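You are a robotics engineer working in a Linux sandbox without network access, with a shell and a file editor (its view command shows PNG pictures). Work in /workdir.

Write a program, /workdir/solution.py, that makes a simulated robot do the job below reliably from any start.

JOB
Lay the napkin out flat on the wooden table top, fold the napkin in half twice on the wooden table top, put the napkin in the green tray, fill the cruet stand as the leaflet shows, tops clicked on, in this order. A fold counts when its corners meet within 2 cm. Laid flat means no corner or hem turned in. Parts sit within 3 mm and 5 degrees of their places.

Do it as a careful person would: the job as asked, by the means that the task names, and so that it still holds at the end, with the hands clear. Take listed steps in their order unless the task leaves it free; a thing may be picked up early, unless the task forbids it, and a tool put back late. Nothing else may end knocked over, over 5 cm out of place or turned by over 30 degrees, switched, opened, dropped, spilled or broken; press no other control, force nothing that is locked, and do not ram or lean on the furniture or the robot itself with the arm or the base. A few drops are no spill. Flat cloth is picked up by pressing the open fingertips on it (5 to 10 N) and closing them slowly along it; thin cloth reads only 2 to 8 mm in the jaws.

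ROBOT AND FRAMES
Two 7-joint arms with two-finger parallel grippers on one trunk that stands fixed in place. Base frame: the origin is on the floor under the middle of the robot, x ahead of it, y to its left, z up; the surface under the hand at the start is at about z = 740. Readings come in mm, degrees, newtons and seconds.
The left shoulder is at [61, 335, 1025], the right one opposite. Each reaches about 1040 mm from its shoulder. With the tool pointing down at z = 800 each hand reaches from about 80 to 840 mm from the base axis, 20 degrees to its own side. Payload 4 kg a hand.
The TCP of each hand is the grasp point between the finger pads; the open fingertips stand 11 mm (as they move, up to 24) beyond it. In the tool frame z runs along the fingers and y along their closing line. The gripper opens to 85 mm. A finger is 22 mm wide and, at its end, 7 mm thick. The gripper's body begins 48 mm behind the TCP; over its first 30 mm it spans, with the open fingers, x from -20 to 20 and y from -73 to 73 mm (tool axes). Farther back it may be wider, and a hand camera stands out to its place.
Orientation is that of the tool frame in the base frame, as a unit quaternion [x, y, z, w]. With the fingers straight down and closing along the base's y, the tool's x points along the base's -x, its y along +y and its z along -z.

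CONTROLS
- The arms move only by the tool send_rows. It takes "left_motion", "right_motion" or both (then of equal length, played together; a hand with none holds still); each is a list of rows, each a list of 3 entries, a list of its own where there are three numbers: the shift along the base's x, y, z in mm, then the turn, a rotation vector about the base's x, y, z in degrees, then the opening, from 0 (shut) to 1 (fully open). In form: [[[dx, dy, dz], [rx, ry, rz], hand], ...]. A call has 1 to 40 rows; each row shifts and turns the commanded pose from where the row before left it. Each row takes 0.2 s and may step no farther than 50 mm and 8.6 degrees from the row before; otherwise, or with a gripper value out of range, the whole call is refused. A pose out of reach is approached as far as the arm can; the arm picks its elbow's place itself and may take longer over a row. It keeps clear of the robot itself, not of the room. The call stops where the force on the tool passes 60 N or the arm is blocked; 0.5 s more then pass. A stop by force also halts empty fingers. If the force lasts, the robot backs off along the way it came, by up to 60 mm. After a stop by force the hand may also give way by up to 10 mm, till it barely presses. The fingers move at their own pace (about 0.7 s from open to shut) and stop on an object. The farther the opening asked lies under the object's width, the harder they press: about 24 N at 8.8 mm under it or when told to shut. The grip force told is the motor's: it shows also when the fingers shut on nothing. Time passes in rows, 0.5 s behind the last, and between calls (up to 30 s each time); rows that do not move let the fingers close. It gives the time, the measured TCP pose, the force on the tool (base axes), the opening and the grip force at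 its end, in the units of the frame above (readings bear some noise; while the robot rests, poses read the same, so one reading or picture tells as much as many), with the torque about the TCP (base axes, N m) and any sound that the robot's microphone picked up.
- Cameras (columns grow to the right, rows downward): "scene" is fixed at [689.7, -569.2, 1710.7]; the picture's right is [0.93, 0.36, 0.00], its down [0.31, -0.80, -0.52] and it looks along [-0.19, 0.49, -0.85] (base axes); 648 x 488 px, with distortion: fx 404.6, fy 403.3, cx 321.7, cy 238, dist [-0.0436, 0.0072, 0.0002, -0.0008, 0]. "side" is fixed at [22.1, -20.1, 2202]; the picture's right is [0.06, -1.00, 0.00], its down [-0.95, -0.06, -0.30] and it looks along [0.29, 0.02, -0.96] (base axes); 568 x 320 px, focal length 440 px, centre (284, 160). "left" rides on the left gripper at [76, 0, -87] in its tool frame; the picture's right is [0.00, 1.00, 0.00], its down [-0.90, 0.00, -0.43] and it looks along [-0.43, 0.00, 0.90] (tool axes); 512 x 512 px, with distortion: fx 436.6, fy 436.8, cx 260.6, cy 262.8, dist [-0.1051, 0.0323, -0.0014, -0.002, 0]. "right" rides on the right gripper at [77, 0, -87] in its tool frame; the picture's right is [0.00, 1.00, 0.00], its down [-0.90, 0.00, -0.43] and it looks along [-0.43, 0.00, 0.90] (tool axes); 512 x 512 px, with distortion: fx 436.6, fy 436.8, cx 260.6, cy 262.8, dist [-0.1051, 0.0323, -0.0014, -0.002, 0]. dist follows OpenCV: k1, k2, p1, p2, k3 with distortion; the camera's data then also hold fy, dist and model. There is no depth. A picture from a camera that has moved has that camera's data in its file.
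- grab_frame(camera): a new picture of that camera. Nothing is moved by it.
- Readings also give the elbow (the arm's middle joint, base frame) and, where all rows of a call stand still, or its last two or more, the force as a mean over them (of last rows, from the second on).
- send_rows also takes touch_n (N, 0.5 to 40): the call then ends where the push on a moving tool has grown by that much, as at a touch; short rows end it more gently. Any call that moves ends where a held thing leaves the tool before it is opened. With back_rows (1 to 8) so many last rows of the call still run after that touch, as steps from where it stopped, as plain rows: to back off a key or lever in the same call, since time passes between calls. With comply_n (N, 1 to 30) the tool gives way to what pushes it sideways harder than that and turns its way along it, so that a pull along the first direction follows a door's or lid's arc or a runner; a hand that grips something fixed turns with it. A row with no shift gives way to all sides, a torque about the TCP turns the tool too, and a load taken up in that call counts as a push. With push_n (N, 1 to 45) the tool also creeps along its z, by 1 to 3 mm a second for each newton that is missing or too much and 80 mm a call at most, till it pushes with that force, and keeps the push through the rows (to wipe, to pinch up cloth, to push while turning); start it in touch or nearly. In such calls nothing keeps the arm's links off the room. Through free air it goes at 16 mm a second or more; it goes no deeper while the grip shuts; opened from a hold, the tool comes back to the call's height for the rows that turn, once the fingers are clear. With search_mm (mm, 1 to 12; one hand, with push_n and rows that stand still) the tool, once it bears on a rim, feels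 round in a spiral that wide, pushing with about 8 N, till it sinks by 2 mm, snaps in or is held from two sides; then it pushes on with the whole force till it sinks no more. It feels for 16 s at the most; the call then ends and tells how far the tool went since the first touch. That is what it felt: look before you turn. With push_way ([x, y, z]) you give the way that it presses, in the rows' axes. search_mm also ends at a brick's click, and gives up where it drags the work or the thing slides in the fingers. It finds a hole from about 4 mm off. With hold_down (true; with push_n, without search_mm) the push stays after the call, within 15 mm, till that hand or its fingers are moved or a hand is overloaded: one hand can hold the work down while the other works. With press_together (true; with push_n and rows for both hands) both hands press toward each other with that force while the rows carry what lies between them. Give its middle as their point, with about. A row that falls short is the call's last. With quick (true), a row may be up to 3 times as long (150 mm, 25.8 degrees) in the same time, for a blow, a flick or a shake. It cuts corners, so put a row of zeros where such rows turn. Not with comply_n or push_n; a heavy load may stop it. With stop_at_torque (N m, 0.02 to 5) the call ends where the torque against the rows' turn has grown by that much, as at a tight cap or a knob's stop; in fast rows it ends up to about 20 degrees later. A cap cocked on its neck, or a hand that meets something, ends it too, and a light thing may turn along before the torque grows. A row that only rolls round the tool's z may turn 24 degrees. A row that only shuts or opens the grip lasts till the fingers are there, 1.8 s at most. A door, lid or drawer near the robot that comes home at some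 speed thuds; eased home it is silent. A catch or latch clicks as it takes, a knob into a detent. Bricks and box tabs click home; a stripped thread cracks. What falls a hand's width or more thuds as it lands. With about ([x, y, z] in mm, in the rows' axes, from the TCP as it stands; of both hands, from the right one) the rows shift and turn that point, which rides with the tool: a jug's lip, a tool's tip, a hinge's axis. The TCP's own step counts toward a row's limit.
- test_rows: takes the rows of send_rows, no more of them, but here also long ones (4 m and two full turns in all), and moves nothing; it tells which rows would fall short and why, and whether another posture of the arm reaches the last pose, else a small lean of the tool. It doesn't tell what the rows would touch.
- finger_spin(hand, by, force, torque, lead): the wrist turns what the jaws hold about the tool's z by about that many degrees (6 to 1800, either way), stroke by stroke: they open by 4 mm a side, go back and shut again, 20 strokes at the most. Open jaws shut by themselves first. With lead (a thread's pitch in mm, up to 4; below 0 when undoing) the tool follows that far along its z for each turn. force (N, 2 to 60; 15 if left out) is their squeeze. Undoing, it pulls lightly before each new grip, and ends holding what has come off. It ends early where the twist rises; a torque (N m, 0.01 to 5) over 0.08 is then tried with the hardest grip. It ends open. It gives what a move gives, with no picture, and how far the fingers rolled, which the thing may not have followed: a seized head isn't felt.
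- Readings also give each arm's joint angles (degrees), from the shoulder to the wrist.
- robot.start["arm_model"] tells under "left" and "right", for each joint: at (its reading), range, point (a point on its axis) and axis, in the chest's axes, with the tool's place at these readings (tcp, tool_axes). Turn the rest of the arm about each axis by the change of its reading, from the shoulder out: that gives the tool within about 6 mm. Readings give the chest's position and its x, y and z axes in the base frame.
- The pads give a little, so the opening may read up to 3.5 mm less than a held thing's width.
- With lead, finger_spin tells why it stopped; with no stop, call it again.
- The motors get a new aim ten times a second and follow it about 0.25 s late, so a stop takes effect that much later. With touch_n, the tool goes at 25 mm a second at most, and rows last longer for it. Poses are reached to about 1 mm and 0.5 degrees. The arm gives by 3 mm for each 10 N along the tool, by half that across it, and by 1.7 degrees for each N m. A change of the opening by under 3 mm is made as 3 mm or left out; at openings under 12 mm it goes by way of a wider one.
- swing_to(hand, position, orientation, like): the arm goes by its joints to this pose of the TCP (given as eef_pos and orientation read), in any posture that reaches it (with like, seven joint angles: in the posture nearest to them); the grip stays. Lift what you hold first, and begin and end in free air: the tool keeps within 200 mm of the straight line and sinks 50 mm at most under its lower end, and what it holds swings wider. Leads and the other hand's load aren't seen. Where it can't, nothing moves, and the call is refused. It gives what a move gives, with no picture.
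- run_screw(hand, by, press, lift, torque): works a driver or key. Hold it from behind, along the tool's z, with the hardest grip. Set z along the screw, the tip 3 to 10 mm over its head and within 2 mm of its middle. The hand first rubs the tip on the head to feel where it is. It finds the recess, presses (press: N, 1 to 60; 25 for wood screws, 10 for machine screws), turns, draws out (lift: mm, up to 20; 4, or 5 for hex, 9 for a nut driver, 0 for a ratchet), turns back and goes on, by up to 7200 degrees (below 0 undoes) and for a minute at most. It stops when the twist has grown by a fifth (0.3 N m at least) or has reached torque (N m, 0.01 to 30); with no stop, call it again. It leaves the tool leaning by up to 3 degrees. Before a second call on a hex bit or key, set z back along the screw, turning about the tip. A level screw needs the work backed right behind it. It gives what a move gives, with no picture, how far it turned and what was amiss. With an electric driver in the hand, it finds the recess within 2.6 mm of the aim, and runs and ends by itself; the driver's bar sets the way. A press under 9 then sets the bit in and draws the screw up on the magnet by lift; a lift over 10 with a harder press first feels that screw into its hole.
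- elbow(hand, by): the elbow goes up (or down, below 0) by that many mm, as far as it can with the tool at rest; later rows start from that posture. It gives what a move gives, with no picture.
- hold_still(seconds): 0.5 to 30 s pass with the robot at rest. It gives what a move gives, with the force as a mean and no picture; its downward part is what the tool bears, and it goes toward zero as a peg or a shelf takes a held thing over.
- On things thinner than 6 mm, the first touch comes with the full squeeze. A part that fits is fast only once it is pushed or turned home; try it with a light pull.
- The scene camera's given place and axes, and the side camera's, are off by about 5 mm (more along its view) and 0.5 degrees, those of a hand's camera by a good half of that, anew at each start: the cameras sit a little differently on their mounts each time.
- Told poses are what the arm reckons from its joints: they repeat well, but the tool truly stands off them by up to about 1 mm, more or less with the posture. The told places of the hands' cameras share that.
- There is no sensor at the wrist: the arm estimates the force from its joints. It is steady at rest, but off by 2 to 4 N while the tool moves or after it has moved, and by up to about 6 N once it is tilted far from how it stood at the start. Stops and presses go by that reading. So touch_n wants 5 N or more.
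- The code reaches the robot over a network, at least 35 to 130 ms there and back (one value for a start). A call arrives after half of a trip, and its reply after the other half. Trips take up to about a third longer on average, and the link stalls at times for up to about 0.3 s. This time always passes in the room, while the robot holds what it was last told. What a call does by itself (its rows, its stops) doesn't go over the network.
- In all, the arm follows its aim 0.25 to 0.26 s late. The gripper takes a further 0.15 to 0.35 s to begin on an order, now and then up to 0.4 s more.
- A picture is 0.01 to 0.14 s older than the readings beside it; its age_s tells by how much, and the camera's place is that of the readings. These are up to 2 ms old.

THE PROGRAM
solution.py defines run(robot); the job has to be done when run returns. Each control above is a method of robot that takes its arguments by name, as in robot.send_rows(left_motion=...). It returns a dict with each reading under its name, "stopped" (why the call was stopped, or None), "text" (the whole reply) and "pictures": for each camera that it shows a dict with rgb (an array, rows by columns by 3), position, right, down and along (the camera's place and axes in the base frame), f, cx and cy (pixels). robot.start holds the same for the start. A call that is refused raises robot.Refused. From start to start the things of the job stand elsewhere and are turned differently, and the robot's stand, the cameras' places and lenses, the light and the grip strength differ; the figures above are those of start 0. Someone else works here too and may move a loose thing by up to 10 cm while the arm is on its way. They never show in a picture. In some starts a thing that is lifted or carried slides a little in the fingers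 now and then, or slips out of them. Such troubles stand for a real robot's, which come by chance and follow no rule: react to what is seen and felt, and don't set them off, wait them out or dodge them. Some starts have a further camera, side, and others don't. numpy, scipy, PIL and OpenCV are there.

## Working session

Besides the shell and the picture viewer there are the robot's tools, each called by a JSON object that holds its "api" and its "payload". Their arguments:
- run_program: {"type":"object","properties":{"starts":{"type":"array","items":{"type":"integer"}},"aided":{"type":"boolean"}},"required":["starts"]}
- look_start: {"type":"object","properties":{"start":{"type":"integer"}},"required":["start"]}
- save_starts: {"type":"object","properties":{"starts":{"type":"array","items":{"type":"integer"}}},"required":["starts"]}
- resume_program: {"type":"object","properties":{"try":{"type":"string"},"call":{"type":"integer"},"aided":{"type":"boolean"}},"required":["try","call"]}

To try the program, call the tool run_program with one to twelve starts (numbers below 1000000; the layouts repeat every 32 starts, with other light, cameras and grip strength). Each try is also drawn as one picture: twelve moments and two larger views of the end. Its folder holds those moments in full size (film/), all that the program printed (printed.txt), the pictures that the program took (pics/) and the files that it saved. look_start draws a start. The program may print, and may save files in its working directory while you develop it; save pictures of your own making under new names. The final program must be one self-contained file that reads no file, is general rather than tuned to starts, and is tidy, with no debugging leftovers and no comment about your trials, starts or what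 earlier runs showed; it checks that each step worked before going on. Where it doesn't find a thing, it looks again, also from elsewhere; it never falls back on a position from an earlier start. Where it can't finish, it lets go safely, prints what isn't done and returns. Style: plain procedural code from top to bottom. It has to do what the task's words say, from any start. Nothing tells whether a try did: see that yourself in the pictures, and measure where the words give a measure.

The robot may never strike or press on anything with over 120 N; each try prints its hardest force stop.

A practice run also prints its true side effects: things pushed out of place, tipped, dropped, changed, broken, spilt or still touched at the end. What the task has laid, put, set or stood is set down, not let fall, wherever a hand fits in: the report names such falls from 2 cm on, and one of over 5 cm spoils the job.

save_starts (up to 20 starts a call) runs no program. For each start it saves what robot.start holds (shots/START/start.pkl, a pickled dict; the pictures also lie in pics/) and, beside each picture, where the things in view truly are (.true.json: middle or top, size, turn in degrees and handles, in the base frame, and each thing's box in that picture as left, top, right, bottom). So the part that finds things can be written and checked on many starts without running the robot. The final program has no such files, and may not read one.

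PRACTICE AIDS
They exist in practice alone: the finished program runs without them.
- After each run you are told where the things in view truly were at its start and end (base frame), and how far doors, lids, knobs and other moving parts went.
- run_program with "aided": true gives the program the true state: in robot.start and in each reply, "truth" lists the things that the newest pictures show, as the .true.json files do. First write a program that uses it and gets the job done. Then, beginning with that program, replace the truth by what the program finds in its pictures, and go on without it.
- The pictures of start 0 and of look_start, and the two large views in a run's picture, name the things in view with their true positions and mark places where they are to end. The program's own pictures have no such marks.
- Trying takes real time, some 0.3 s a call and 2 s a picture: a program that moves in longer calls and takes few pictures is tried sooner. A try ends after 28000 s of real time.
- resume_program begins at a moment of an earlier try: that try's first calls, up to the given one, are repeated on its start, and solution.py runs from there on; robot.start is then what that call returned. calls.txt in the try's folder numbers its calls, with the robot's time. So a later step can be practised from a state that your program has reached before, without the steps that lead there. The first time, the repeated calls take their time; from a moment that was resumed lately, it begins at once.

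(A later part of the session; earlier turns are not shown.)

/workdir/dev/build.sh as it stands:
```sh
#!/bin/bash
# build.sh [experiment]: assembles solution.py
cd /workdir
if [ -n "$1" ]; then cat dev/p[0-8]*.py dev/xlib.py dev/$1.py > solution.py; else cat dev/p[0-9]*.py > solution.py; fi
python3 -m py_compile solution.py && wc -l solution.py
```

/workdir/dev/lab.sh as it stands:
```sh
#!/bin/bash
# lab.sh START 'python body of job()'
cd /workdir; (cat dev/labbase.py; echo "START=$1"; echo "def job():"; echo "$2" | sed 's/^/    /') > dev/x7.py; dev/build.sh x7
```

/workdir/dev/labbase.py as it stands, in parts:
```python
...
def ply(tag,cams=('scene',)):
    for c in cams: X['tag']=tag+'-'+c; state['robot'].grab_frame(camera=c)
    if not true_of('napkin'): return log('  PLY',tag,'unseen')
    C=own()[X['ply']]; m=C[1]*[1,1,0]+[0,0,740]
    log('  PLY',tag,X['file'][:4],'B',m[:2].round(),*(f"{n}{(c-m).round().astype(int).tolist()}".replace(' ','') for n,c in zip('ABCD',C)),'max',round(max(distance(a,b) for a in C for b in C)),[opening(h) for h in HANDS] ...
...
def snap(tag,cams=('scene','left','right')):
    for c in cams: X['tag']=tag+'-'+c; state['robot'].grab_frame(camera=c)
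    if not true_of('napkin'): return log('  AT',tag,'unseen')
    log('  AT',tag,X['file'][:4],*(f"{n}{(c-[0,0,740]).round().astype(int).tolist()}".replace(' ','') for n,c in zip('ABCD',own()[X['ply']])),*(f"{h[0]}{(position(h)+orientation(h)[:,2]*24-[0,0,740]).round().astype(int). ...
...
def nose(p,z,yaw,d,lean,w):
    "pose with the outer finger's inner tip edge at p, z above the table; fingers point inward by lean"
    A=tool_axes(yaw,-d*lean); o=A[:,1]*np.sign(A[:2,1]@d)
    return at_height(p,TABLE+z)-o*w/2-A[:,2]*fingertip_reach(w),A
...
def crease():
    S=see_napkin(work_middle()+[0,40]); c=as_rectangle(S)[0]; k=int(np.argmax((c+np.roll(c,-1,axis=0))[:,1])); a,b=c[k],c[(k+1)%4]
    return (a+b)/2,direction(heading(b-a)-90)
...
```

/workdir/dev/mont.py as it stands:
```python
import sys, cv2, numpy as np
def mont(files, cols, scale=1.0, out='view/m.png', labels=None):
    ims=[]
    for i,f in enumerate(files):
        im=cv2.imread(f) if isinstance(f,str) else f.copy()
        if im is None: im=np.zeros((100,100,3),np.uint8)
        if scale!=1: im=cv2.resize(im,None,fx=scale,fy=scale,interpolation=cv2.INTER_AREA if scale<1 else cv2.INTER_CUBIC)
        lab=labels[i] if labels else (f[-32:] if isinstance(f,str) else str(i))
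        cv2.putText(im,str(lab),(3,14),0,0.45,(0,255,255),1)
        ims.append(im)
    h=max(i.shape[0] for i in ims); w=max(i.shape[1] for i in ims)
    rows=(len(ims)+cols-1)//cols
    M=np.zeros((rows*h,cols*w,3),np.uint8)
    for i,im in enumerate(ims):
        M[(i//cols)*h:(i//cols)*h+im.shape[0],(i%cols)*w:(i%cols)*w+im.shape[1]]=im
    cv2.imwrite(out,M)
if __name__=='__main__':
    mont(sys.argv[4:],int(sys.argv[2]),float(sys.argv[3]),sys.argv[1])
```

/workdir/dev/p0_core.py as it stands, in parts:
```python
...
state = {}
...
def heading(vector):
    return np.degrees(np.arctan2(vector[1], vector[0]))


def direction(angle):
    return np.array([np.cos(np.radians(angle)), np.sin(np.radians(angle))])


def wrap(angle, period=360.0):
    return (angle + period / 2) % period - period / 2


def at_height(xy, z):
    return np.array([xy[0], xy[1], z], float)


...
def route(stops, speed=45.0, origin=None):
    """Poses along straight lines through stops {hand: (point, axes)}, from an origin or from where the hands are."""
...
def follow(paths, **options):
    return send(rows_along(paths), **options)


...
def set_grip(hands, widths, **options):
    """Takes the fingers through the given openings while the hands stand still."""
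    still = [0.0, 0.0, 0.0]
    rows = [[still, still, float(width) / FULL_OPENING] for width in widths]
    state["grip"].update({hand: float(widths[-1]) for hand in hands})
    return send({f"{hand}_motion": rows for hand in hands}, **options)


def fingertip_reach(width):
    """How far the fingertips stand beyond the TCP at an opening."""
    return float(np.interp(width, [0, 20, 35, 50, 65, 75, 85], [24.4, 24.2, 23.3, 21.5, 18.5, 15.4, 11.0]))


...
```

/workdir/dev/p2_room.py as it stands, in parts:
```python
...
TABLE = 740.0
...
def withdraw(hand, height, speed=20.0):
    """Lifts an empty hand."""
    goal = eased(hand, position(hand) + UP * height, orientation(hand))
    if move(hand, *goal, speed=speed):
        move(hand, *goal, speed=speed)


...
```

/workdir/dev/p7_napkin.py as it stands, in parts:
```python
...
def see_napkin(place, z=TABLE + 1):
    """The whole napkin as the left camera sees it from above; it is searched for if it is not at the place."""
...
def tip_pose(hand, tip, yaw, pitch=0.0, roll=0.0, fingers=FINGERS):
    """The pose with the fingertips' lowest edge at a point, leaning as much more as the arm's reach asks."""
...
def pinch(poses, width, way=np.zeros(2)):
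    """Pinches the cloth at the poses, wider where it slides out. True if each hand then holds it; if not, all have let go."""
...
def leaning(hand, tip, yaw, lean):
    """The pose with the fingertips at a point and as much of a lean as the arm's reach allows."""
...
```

View /workdir/view/a.png

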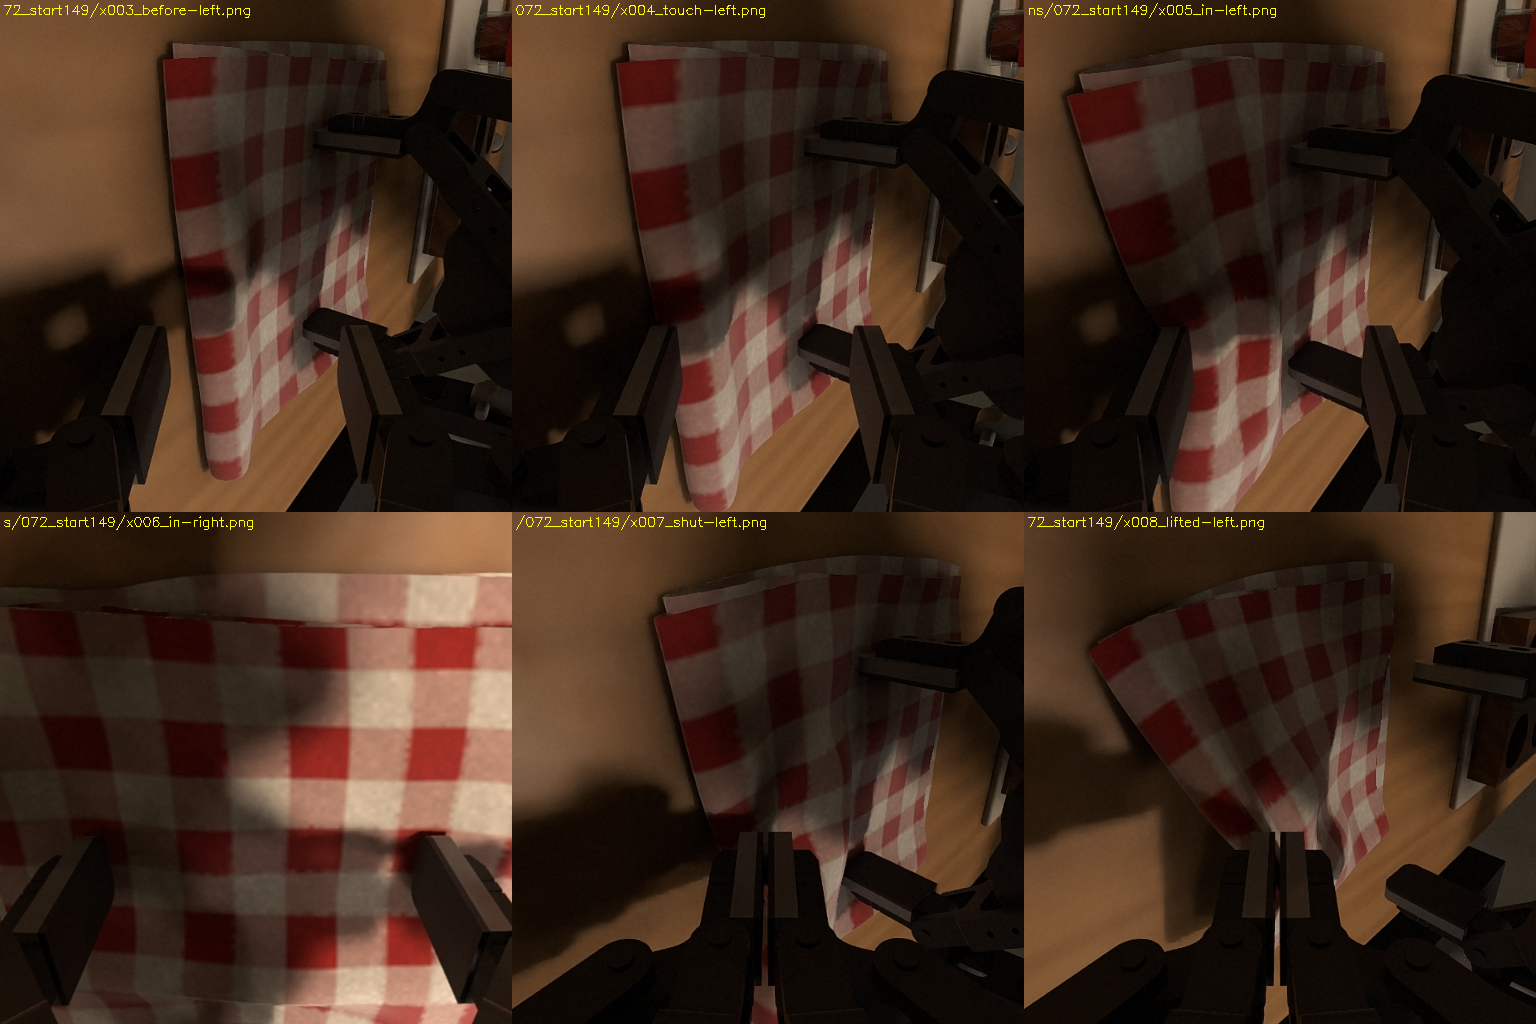

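```bash
cd /workdir; dev/lab.sh 149 '
m,d=crease(); rest("left")
press("right",m-d*75,heading(d)-180,85,d*20)
shift(["right"],at_height(-d*85,0),12,push_n=6); m=m-d*85
set_grip(["right"],[85]*3,push_n=10,hold_down=True); log("call",X["calls"],m,d)
f=lambda s,z,lean,w=50: nose(m+d*s,z,heading(d)-90,d,lean,w)
state["grip"]["left"]=50; log("travel",travel("left",*f(40,70,38)))
path("left",f,[(40,70,38),(10,20,38),(10,4.8,38)],10)
path("left",f,[(10,4.8,38),(-7,4.8,38)],4); snap("touch",("left",)); log(reading("left","contact_force"))
path("left",f,[(-7,4.8,38),(-11,14,45),(-16,28,60)],4); snap("up",("left",))
path("left",f,[(-16,28,60),(-26,22,60)],3); snap("in1",("left",))
path("left",f,[(-26,22,60),(-37,16,60)],3); snap("in2",("left",)); log(reading("left","contact_force"))
W=[42,34,26,18,12,6,0,0]; timed("left",[f(-37,16+i,60-i*1.5,w) for i,w in enumerate(W)],W); snap("shut",("left",))
shift(["right"],UP*60,20); shift(["left"],UP*40,10); snap("lifted",("left",))
'
```

```text
2377 solution.py
```

{"api": "resume_program", "payload": {"try": "055_start149", "call": 141, "aided": true}}

```text
start 149: the program ran to its end; ended at 273 s after 28 calls; force stops 0; side effects: none; picture: runs/073_start149/film.png
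truly, at the start (base frame, mm): napkin middle [448.0, -28.0, 754.0], its own corners [[425.0, 10.0, 741.0], [473.0, 49.0, 769.0], [588.0, -18.0, 741.0], [373.0, -118.0, 741.0]], 34% lying open; wooden table top top [685.0, -185.0, 740.0], turned -90.0 degrees; napkin tray top [458.0, 308.0, 745.0], turned -88.0 degrees; cruet stand middle [450.0, -285.0, 761.0], turned -90.0 degrees; oil cruet middle [557.0, -149.0, 794.0], turned -166.0 degrees; vinegar cruet middle [580.0, -523.0, 794.0], turned -85.0 degrees; cheese shaker middle [644.0, -231.0, 784.0], turned 170.0 degrees; chili shaker middle [562.0, -319.0, 784.0], turned 56.0 degrees; pourer middle [503.0, -527.0, 753.0], turned 74.0 degrees; pourer middle [440.0, -530.0, 753.0], turned 68.0 degrees; shaker top middle [549.0, -422.0, 756.0], turned 5.0 degrees; shaker top middle [764.0, -344.0, 748.0], turned -21.0 degrees; white serving board middle [525.0, -325.0, 744.0], turned -90.0 degrees; green tray middle [458.0, 308.0, 751.0], turned -88.0 degrees
truly, at the end (base frame, mm): napkin middle [471.0, -11.0, 742.0], its own corners [[548.0, -85.0, 742.0], [546.0, -83.0, 741.0], [544.0, -85.0, 744.0], [540.0, -83.0, 743.0]], 26% lying open; wooden table top top [685.0, -185.0, 740.0], turned -90.0 degrees; napkin tray top [458.0, 308.0, 745.0], turned -88.0 degrees; cruet stand middle [450.0, -285.0, 761.0], turned -90.0 degrees; oil cruet middle [653.0, -319.0, 802.0], turned -166.0 degrees; vinegar cruet middle [580.0, -523.0, 794.0], turned -85.0 degrees; cheese shaker middle [638.0, -407.0, 784.0], turned 169.0 degrees; chili shaker middle [562.0, -319.0, 784.0], turned 56.0 degrees; pourer middle [503.0, -527.0, 753.0], turned 74.0 degrees; pourer middle [440.0, -530.0, 753.0], turned 68.0 degrees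; shaker top middle [549.0, -422.0, 756.0], turned 5.0 degrees; shaker top middle [764.0, -344.0, 748.0], turned -21.0 degrees; green tray middle [458.0, 308.0, 751.0], turned -88.0 degrees; white serving board middle [525.0, -325.0, 744.0], turned -90.0 degrees; cruet leaflet middle [860.0, -68.0, 873.0], turned -78.0 degrees
  SEE n001.png 0.26 gap 8 st4 sides [162. 156. 161. 163.] z [2. 1. 4. 3.] top 754.0 mid [466.  72.]
  press right True
call 11 [464.7  67.1] [0. 1.]
travel None
  AT touch x002 A[540,-83,3] B[544,-84,4] C[546,-83,1] D[548,-85,2] l[464,39,18]o50.4 r[465,3,-7]o86.0 gap 24 c16
[-2.3  0.7 -0.7]
  AT up x003 A[540,-83,3] B[544,-84,4] C[546,-83,1] D[548,-85,2] l[465,37,49]o50.4 r[465,3,-7]o86.0 gap 34 c18
  AT in1 x004 A[540,-83,3] B[544,-84,4] C[546,-83,1] D[548,-85,2] l[464,26,43]o50.4 r[465,3,-7]o86.0 gap 22 c20
  AT in2 x005 A[540,-83,3] B[544,-84,4] C[546,-83,1] D[548,-85,2] l[464,16,36]o50.4 r[465,3,-7]o86.0 gap 12 c22
[-1.4 -0.3 -1.8]
  AT shut x006 A[540,-83,3] B[544,-84,4] C[546,-83,1] D[548,-85,2] l[465,30,24]o0.0 r[465,3,-7]o86.0 gap 19 c24
  AT lifted x007 A[540,-83,3] B[544,-85,4] C[546,-83,1] D[548,-85,2] l[465,30,63]o0.0 r[464,-1,22]o85.2 gap 24 c27
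DONE job t272 real 94
```

```bash
cd /workdir; R=runs/073_start149; python3 dev/mont.py view/a.png 3 1 $R/x00[2-7]*.png
```

```text
(no output)
```

View /workdir/view/a.png

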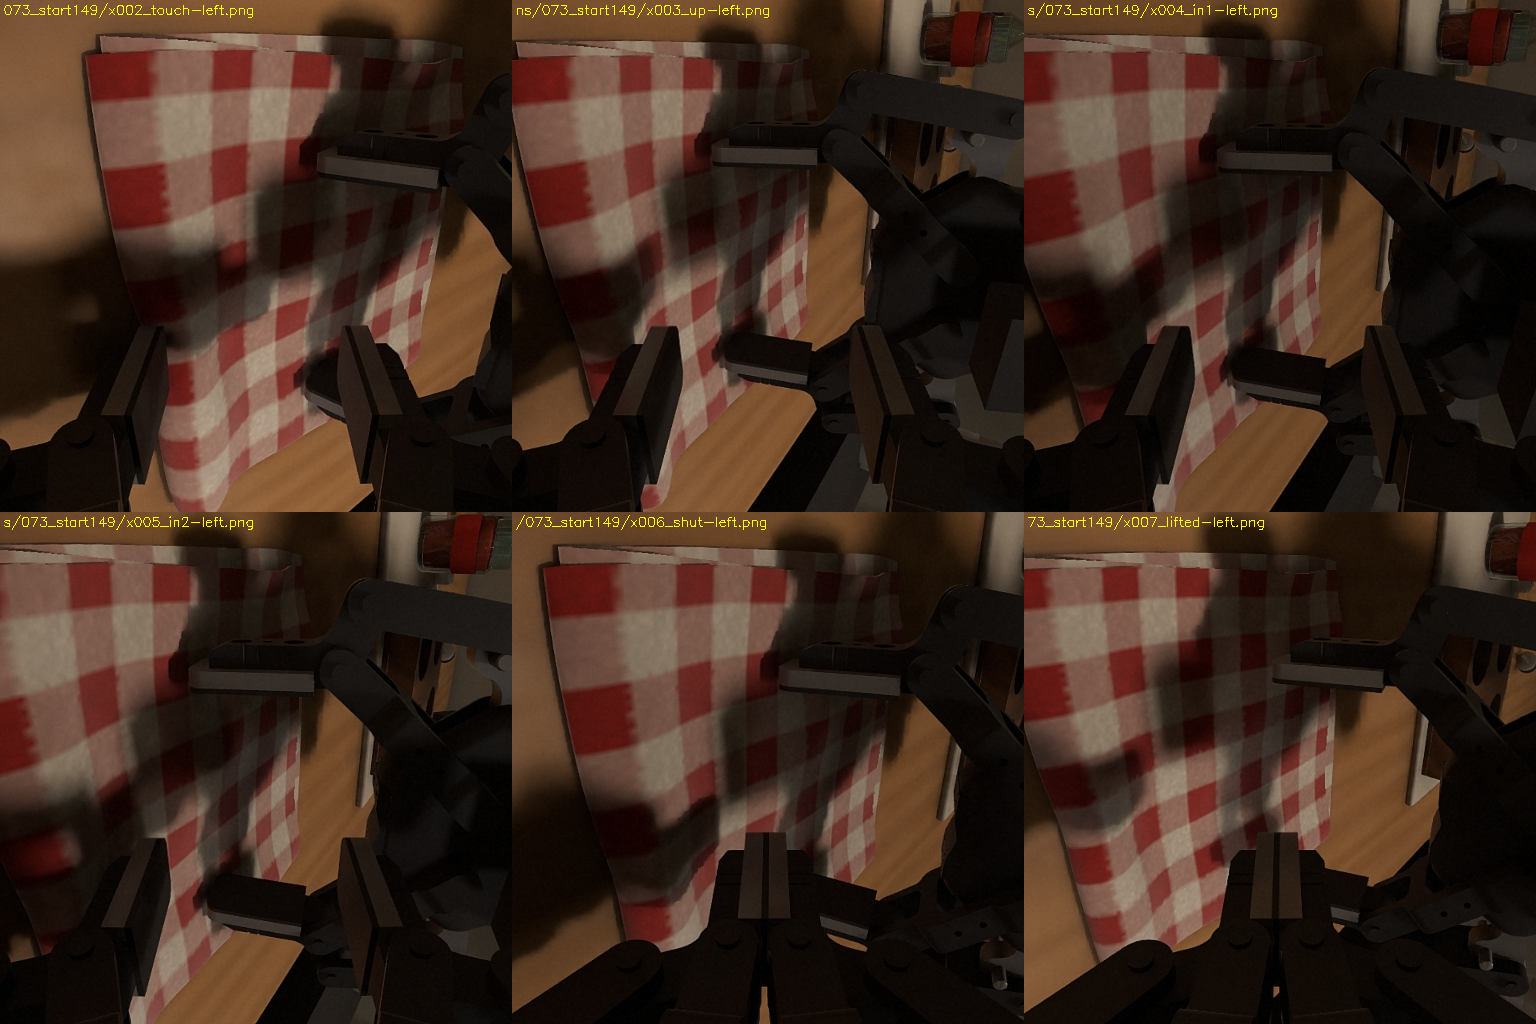

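```bash
cd /workdir; dev/lab.sh 149 '
m,d=crease(); rest("left")
press("right",m-d*85,heading(d)-180,85,d*20)
shift(["right"],at_height(-d*85,0),12,push_n=6); m=m-d*85
set_grip(["right"],[85]*3,push_n=10,hold_down=True); log("call",X["calls"],m,d)
f=lambda s,z,lean,w=50: nose(m+d*s,z,heading(d)-90,d,lean,w)
state["grip"]["left"]=50; log("travel",travel("left",*f(40,70,45)))
path("left",f,[(40,70,45),(8,20,45),(8,5.5,45)],10)
path("left",f,[(8,5.5,45),(-20,5.5,45)],4); snap("touch",("left",)); log(reading("left","contact_force"))
path("left",f,[(-20,5.5,45),(-22,16,52),(-22,30,62)],4); snap("up",("left",))
path("left",f,[(-22,30,62),(-32,25,62)],3); snap("in1",("left",))
path("left",f,[(-32,25,62),(-43,19,62)],3); snap("in2",("left",)); log(reading("left","contact_force"))
W=[42,34,26,18,12,6,0,0]; timed("left",[f(-43,19+i,62-i*1.5,w) for i,w in enumerate(W)],W); snap("shut",("left",))
shift(["right"],UP*60,20); shift(["left"],UP*40,10); snap("lifted",("left",))
'
```

```text
2377 solution.py
```

{"api": "resume_program", "payload": {"try": "055_start149", "call": 141, "aided": true}}

```text
start 149: the program ran to its end; ended at 273 s after 28 calls; force stops 0; side effects: none; picture: runs/074_start149/film.png
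truly, at the start (base frame, mm): napkin middle [448.0, -28.0, 754.0], its own corners [[425.0, 10.0, 741.0], [473.0, 49.0, 769.0], [588.0, -18.0, 741.0], [373.0, -118.0, 741.0]], 34% lying open; wooden table top top [685.0, -185.0, 740.0], turned -90.0 degrees; napkin tray top [458.0, 308.0, 745.0], turned -88.0 degrees; cruet stand middle [450.0, -285.0, 761.0], turned -90.0 degrees; oil cruet middle [557.0, -149.0, 794.0], turned -166.0 degrees; vinegar cruet middle [580.0, -523.0, 794.0], turned -85.0 degrees; cheese shaker middle [644.0, -231.0, 784.0], turned 170.0 degrees; chili shaker middle [562.0, -319.0, 784.0], turned 56.0 degrees; pourer middle [503.0, -527.0, 753.0], turned 74.0 degrees; pourer middle [440.0, -530.0, 753.0], turned 68.0 degrees; shaker top middle [549.0, -422.0, 756.0], turned 5.0 degrees; shaker top middle [764.0, -344.0, 748.0], turned -21.0 degrees; white serving board middle [525.0, -325.0, 744.0], turned -90.0 degrees; green tray middle [458.0, 308.0, 751.0], turned -88.0 degrees
truly, at the end (base frame, mm): napkin middle [471.0, -13.0, 742.0], its own corners [[548.0, -87.0, 742.0], [546.0, -84.0, 741.0], [544.0, -86.0, 744.0], [540.0, -84.0, 743.0]], 26% lying open; wooden table top top [685.0, -185.0, 740.0], turned -90.0 degrees; napkin tray top [458.0, 308.0, 745.0], turned -88.0 degrees; cruet stand middle [450.0, -285.0, 761.0], turned -90.0 degrees; oil cruet middle [653.0, -319.0, 802.0], turned -166.0 degrees; vinegar cruet middle [580.0, -523.0, 794.0], turned -85.0 degrees; cheese shaker middle [638.0, -407.0, 784.0], turned 169.0 degrees; chili shaker middle [562.0, -319.0, 784.0], turned 56.0 degrees; pourer middle [503.0, -527.0, 753.0], turned 74.0 degrees; pourer middle [440.0, -530.0, 753.0], turned 68.0 degrees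; shaker top middle [549.0, -422.0, 756.0], turned 5.0 degrees; shaker top middle [764.0, -344.0, 748.0], turned -21.0 degrees; green tray middle [458.0, 308.0, 751.0], turned -88.0 degrees; white serving board middle [525.0, -325.0, 744.0], turned -90.0 degrees; cruet leaflet middle [860.0, -68.0, 873.0], turned -78.0 degrees
  SEE n001.png 0.26 gap 8 st4 sides [162. 157. 161. 163.] z [2. 1. 4. 3.] top 754.0 mid [466.  73.]
  press right True
call 11 [464.9  67.4] [0. 1.]
travel None
  AT touch x002 A[540,-84,3] B[544,-86,4] C[546,-84,1] D[548,-86,2] l[464,28,22]o50.4 r[465,-8,-7]o86.8 gap 25 c16
[-0.6  1.  -1.7]
  AT up x003 A[540,-84,3] B[544,-86,4] C[546,-84,1] D[548,-86,2] l[466,32,51]o50.4 r[465,-8,-7]o86.8 gap 40 c18
  AT in1 x004 A[540,-84,3] B[544,-86,4] C[546,-84,1] D[548,-86,2] l[463,21,46]o50.4 r[465,-8,-7]o86.8 gap 28 c20
  AT in2 x005 A[540,-84,3] B[544,-86,4] C[546,-84,1] D[548,-86,2] l[464,11,39]o50.4 r[465,-8,-7]o86.8 gap 18 c22
[-0.9 -0.4 -1.7]
  AT shut x006 A[540,-84,3] B[544,-86,4] C[546,-84,1] D[548,-86,2] l[465,25,27]o0.0 r[465,-8,-7]o86.8 gap 24 c24
  AT lifted x007 A[540,-84,3] B[544,-86,4] C[546,-84,1] D[548,-87,2] l[465,25,67]o0.0 r[463,-11,26]o85.2 gap 28 c27
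DONE job t273 real 106
```

```bash
cd /workdir; R=runs/074_start149; python3 dev/mont.py view/a.png 3 1 $R/x00[2-7]*.png
```

```text
(no output)
```

View /workdir/view/a.png

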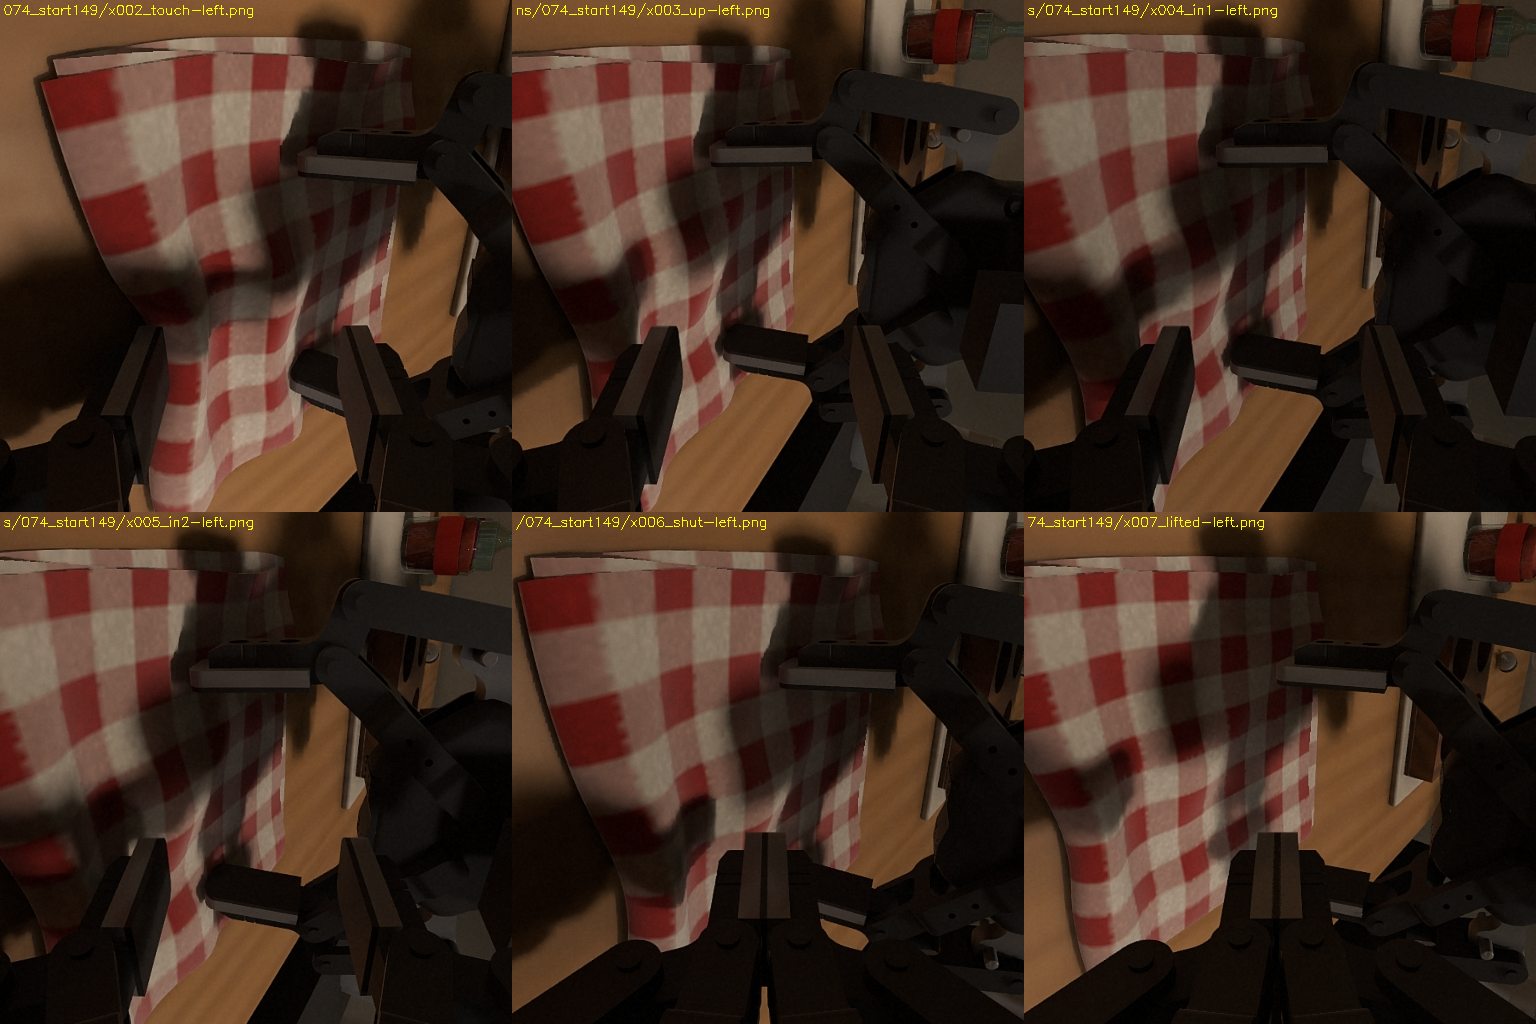

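```bash
cd /workdir
dev/lab.sh 149 '
m,d=crease(); rest("left"); c=m-d*80
press("right",c,-10,85)
move("right",at_height(c-d*75,position("right")[2]),tool_axes(-100),speed=12,push_n=6); shift(["right"],UP*50,25)
m,d=crease(); ply("start"); rest("left"); log("call",X["calls"],m,d)
press("right",m-d*10,heading(d)-180,85,d*33,7)
set_grip(["right"],[78,71,64,57,50,46],push_n=7,hold_down=True); snap("ruck",("right",))
f=lambda s,z,lean=50,w=45: nose(m+d*s,z,heading(d)-90,d,lean,w)
state["grip"]["left"]=45; log("travel",travel("left",*f(50,60)))
path("left",f,[(50,60),(10,7)],10); snap("before",("left",))
path("left",f,[(10,7),(-20,7)],5); snap("in",("left","right")); log(reading("left","contact_force"))
W=[38,31,24,17,12,6,0,0]; timed("left",[f(-20-min(i,5)*0.7,9+min(i,5)*2,50,w) for i,w in enumerate(W)],W); snap("shut",("left",))
move("right",position("right")-orientation("right")[:,2]*50,speed=15); shift(["left"],UP*40,10); snap("lifted",("left",))
'
```

```text
2376 solution.py
```

{"api": "resume_program", "payload": {"try": "055_start149", "call": 141, "aided": true}}

```text
start 149: the program ran to its end; ended at 302 s after 39 calls; force stops 0; side effects: napkin is still touched; picture: runs/075_start149/film.png
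truly, at the start (base frame, mm): napkin middle [448.0, -28.0, 754.0], its own corners [[425.0, 10.0, 741.0], [473.0, 49.0, 769.0], [588.0, -18.0, 741.0], [373.0, -118.0, 741.0]], 34% lying open; wooden table top top [685.0, -185.0, 740.0], turned -90.0 degrees; napkin tray top [458.0, 308.0, 745.0], turned -88.0 degrees; cruet stand middle [450.0, -285.0, 761.0], turned -90.0 degrees; oil cruet middle [557.0, -149.0, 794.0], turned -166.0 degrees; vinegar cruet middle [580.0, -523.0, 794.0], turned -85.0 degrees; cheese shaker middle [644.0, -231.0, 784.0], turned 170.0 degrees; chili shaker middle [562.0, -319.0, 784.0], turned 56.0 degrees; pourer middle [503.0, -527.0, 753.0], turned 74.0 degrees; pourer middle [440.0, -530.0, 753.0], turned 68.0 degrees; shaker top middle [549.0, -422.0, 756.0], turned 5.0 degrees; shaker top middle [764.0, -344.0, 748.0], turned -21.0 degrees; white serving board middle [525.0, -325.0, 744.0], turned -90.0 degrees; green tray middle [458.0, 308.0, 751.0], turned -88.0 degrees
truly, at the end (base frame, mm): napkin middle [460.0, -2.0, 750.0], its own corners [[388.0, -77.0, 742.0], [391.0, -77.0, 741.0], [388.0, -70.0, 744.0], [390.0, -67.0, 743.0]], 24% lying open; wooden table top top [685.0, -185.0, 740.0], turned -90.0 degrees; napkin tray top [458.0, 308.0, 745.0], turned -88.0 degrees; cruet stand middle [450.0, -285.0, 761.0], turned -90.0 degrees; oil cruet middle [653.0, -319.0, 802.0], turned -166.0 degrees; vinegar cruet middle [580.0, -523.0, 794.0], turned -85.0 degrees; cheese shaker middle [638.0, -407.0, 784.0], turned 169.0 degrees; chili shaker middle [562.0, -319.0, 784.0], turned 56.0 degrees; pourer middle [503.0, -527.0, 753.0], turned 74.0 degrees; pourer middle [440.0, -530.0, 753.0], turned 68.0 degrees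; shaker top middle [549.0, -422.0, 756.0], turned 5.0 degrees; shaker top middle [764.0, -344.0, 748.0], turned -21.0 degrees; green tray middle [458.0, 308.0, 751.0], turned -88.0 degrees; white serving board middle [525.0, -325.0, 744.0], turned -90.0 degrees; cruet leaflet middle [860.0, -68.0, 873.0], turned -78.0 degrees
  SEE n001.png 0.26 gap 8 st4 sides [162. 157. 161. 163.] z [2. 1. 4. 3.] top 754.0 mid [466.  73.]
  press right True
  SEE n002.png 0.26 gap 9 st4 sides [157. 161. 157. 162.] z [2. 1. 4. 3.] top 754.0 mid [461.  -3.]
  PLY start x003 B [389. -81.] A[3,4,3] B[0,0,4] C[4,-3,1] D[1,-5,2] max 9 [85.2, 85.2]
call 20 [456.9  77.2] [-0.  1.]
  press right True
  AT ruck x004 A[390,-68,3] B[388,-72,4] C[390,-76,1] D[388,-77,2] l[480,399,286]o85.2 r[457,75,6]o46.8 gap 373 c26
travel None
  AT before x005 A[390,-68,3] B[388,-72,4] C[390,-76,1] D[388,-77,2] l[457,71,23]o45.2 r[457,75,6]o46.8 gap -2 c30
  AT in x007 A[390,-68,3] B[389,-73,4] C[390,-76,1] D[388,-77,2] l[458,43,24]o45.2 r[457,74,6]o46.4 gap -1 c33
[-2.2  1.9 -2.1]
  AT shut x008 A[390,-68,3] B[388,-72,4] C[390,-76,1] D[388,-76,2] l[457,53,19]o2.8 r[457,73,6]o46.8 gap -2 c35
  AT lifted x009 A[390,-67,3] B[388,-70,4] C[391,-77,1] D[388,-77,2] l[457,52,59]o1.6 r[458,45,45]o46.4 gap 4 c38
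DONE job t302 real 136
```

```bash
cd /workdir; R=runs/075_start149; python3 dev/mont.py view/a.png 3 1 $R/x00[4-9]*.png
```

```text
(no output)
```

View /workdir/view/a.png

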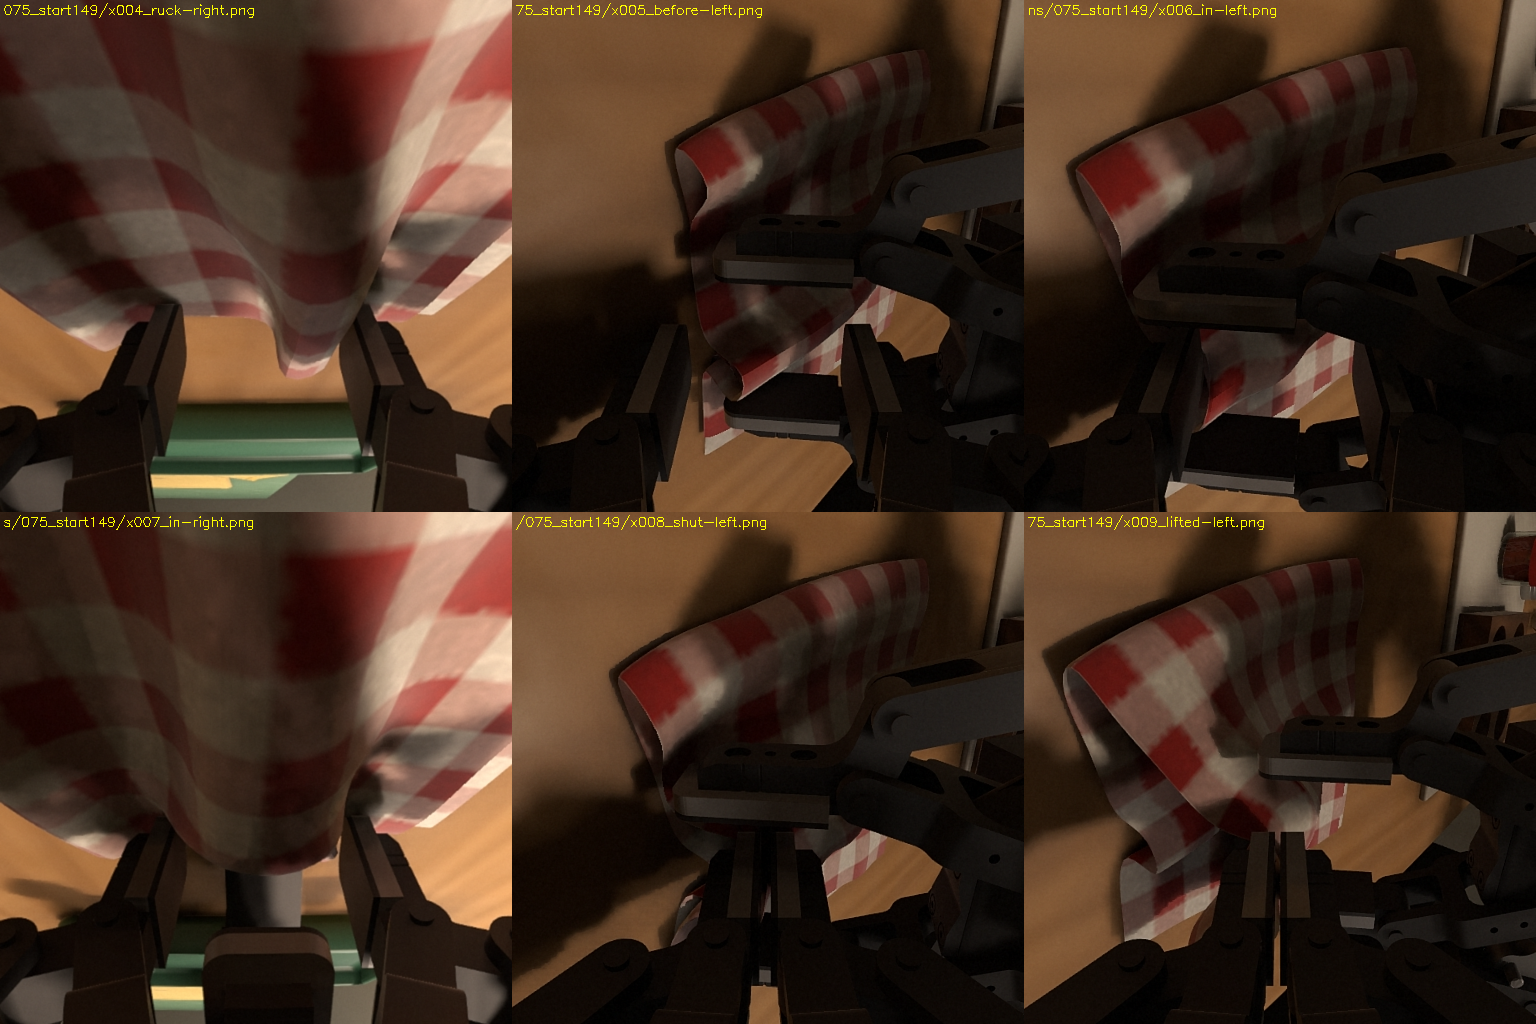

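```bash
cd /workdir; dev/lab.sh 149 '
m,d=crease(); rest("left"); c=m-d*80
press("right",c,heading(d)-180,85)
shift(["right"],at_height(-d*85,0),12,push_n=6); m=m-d*85; shift(["right"],UP*40,25); log("call",X["calls"],m,d)
press("right",m-d*12,heading(d)-180,85,d*33,7)
set_grip(["right"],[78,71,64,57,50,48],push_n=7,hold_down=True); snap("ruck",("right",))
f=lambda s,z,lean=50,w=45: nose(m+d*s,z,heading(d)-90,d,lean,w)
state["grip"]["left"]=45; log("travel",travel("left",*f(50,60)))
path("left",f,[(50,60),(10,6.3)],10); snap("before",("left",))
path("left",f,[(10,6.3),(-24,6.3)],5); snap("in",("left","right")); log(reading("left","contact_force"))
W=[38,31,24,17,12,6,0,0]; timed("left",[f(-24-min(i,5)*0.7,8+min(i,5)*2,50,w) for i,w in enumerate(W)],W); snap("shut",("left",))
move("right",position("right")-orientation("right")[:,2]*50,speed=15); shift(["left"],UP*40,10); snap("lifted",("left",))
'
```

```text
2375 solution.py
```

{"api": "resume_program", "payload": {"try": "055_start149", "call": 141, "aided": true}}

```text
start 149: the program ran to its end; ended at 281 s after 30 calls; force stops 0; side effects: napkin is still touched; picture: runs/076_start149/film.png
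truly, at the start (base frame, mm): napkin middle [448.0, -28.0, 754.0], its own corners [[425.0, 10.0, 741.0], [473.0, 49.0, 769.0], [588.0, -18.0, 741.0], [373.0, -118.0, 741.0]], 34% lying open; wooden table top top [685.0, -185.0, 740.0], turned -90.0 degrees; napkin tray top [458.0, 308.0, 745.0], turned -88.0 degrees; cruet stand middle [450.0, -285.0, 761.0], turned -90.0 degrees; oil cruet middle [557.0, -149.0, 794.0], turned -166.0 degrees; vinegar cruet middle [580.0, -523.0, 794.0], turned -85.0 degrees; cheese shaker middle [644.0, -231.0, 784.0], turned 170.0 degrees; chili shaker middle [562.0, -319.0, 784.0], turned 56.0 degrees; pourer middle [503.0, -527.0, 753.0], turned 74.0 degrees; pourer middle [440.0, -530.0, 753.0], turned 68.0 degrees; shaker top middle [549.0, -422.0, 756.0], turned 5.0 degrees; shaker top middle [764.0, -344.0, 748.0], turned -21.0 degrees; white serving board middle [525.0, -325.0, 744.0], turned -90.0 degrees; green tray middle [458.0, 308.0, 751.0], turned -88.0 degrees
truly, at the end (base frame, mm): napkin middle [467.0, -7.0, 753.0], its own corners [[540.0, -83.0, 742.0], [539.0, -81.0, 741.0], [547.0, -51.0, 742.0], [532.0, -82.0, 743.0]], 22% lying open; wooden table top top [685.0, -185.0, 740.0], turned -90.0 degrees; napkin tray top [458.0, 308.0, 745.0], turned -88.0 degrees; cruet stand middle [450.0, -285.0, 761.0], turned -90.0 degrees; oil cruet middle [653.0, -319.0, 802.0], turned -166.0 degrees; vinegar cruet middle [580.0, -523.0, 794.0], turned -85.0 degrees; cheese shaker middle [638.0, -407.0, 784.0], turned 169.0 degrees; chili shaker middle [562.0, -319.0, 784.0], turned 56.0 degrees; pourer middle [503.0, -527.0, 753.0], turned 74.0 degrees; pourer middle [440.0, -530.0, 753.0], turned 68.0 degrees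; shaker top middle [549.0, -422.0, 756.0], turned 5.0 degrees; shaker top middle [764.0, -344.0, 748.0], turned -21.0 degrees; green tray middle [458.0, 308.0, 751.0], turned -88.0 degrees; white serving board middle [525.0, -325.0, 744.0], turned -90.0 degrees; cruet leaflet middle [860.0, -68.0, 873.0], turned -78.0 degrees
  SEE n001.png 0.26 gap 8 st4 sides [162. 156. 161. 163.] z [2. 1. 4. 3.] top 754.0 mid [466.  72.]
  press right True
call 11 [464.7  67.1] [0. 1.]
  press right True
  AT ruck x002 A[536,-78,3] B[542,-77,4] C[542,-78,1] D[544,-80,2] l[480,400,286]o85.2 r[466,63,6]o47.2 gap 385 c17
travel None
  AT before x003 A[536,-78,3] B[542,-77,4] C[542,-78,1] D[544,-80,2] l[465,61,22]o45.2 r[465,62,6]o47.2 gap -1 c21
  AT in x005 A[535,-77,3] B[542,-74,3] C[541,-76,1] D[543,-79,2] l[464,28,23]o45.6 r[466,60,6]o47.2 gap -1 c24
[ 0.9  2.2 -1.3]
  AT shut x006 A[534,-76,3] B[541,-70,4] C[541,-76,1] D[542,-78,2] l[464,39,18]o1.6 r[466,60,6]o47.2 gap -3 c26
  AT lifted x007 A[532,-82,3] B[547,-51,2] C[539,-81,1] D[540,-83,2] l[464,39,58]o1.6 r[464,32,45]o46.8 gap 3 c29
DONE job t281 real 146
```

```bash
cd /workdir; R=runs/076_start149; python3 dev/mont.py view/a.png 3 1 $R/x00[2-7]*.png
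```

```text
(no output)
```

View /workdir/view/a.png

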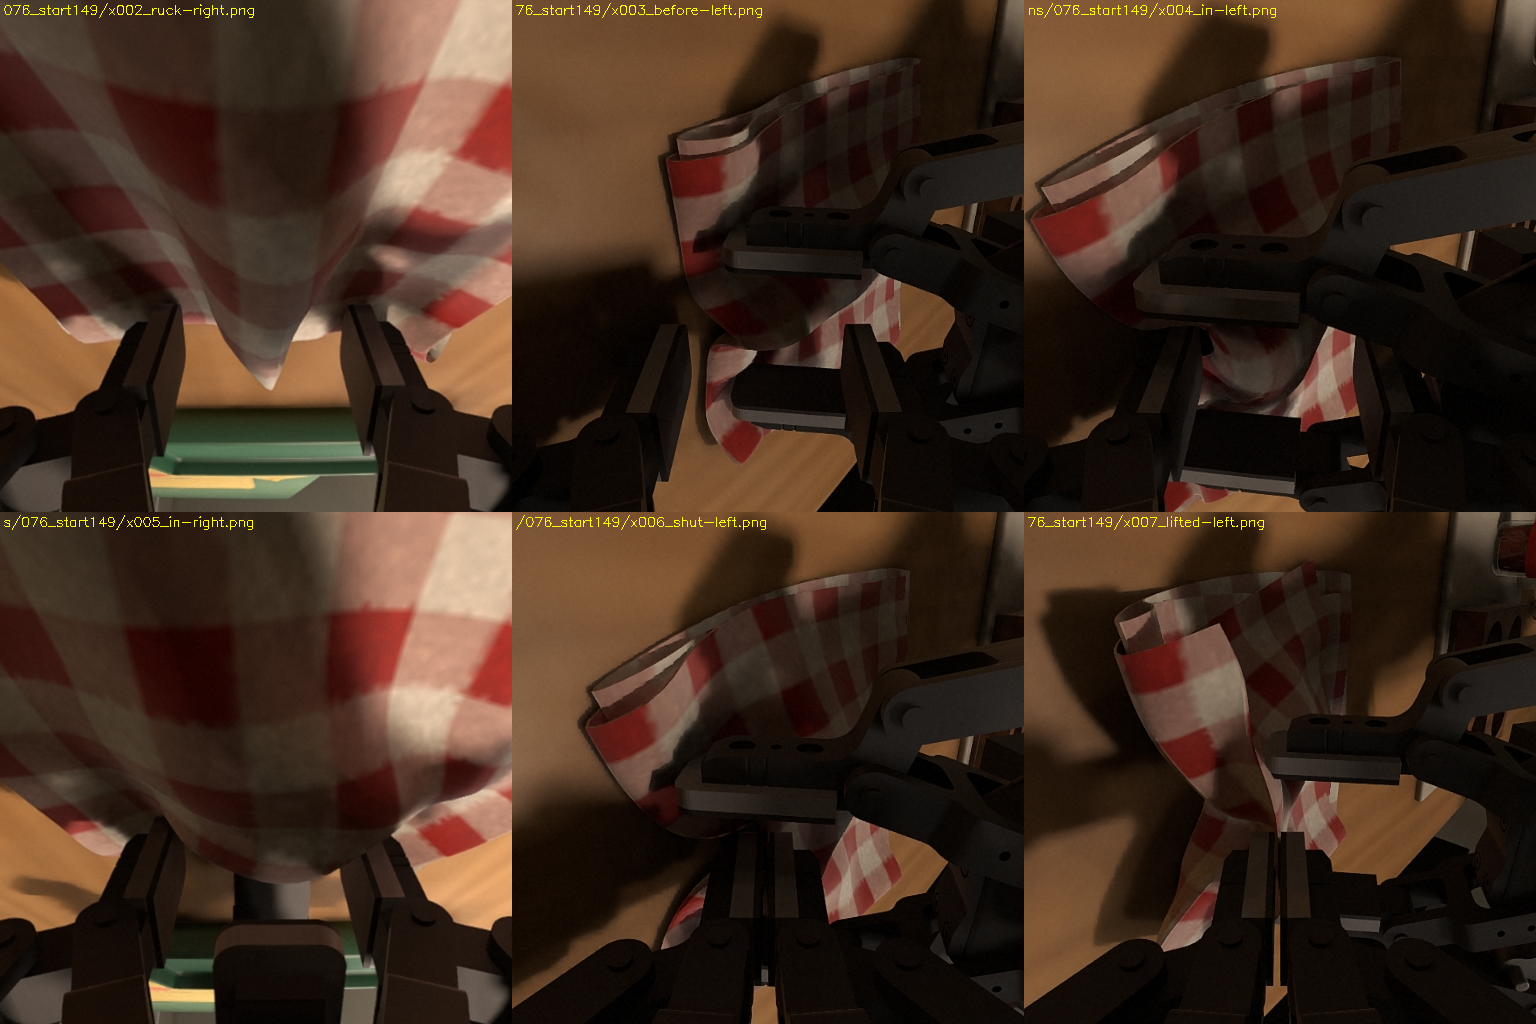

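```bash
cd /workdir
cat >> dev/labbase.py <<'E'
def along_carry(off,inset,w,pitch=12,z=60,reopen=True):
    m,d=crease(); ply('start'); side=direction(heading(d)+90); p=m-d*inset+side*off; T=state['tray']; a=wrap(T['yaw'],90)+90
    ok=pinch({'left':tip_pose('left',at_height(p,TABLE+3),heading(d)-180,fingers=fingertip_reach(w))},w); snap('pinched',('left',))
    end=T['foot'][:2]+direction(a)*(78-inset)+direction(a+90)*off
    P=lambda s,z,l: {'left':leaning('left',at_height(p+(end-p)*s,TABLE+z),heading(d)-180+(a-heading(d))*s,d*l)}
    follow(route([P(.05,z-15,pitch/2),P(.15,z,pitch),P(.45,z,pitch)],14)); snap('sled',('left','scene'))
    follow(route([P(.75,z,pitch),P(1,12,0)],14)); snap('down',('left',))
    if reopen: set_grip(['left'],[0]*3,push_n=5); set_grip(['left'],np.linspace(13,w,6),push_n=5)
    else: set_grip(['left'],[13,25])
    withdraw('left',80); see_napkin(T['foot'][:2],TABLE+9); ply('TRAY')
E
dev/lab.sh 149 'along_carry(0,10,80)'
```

```text
2373 solution.py
```

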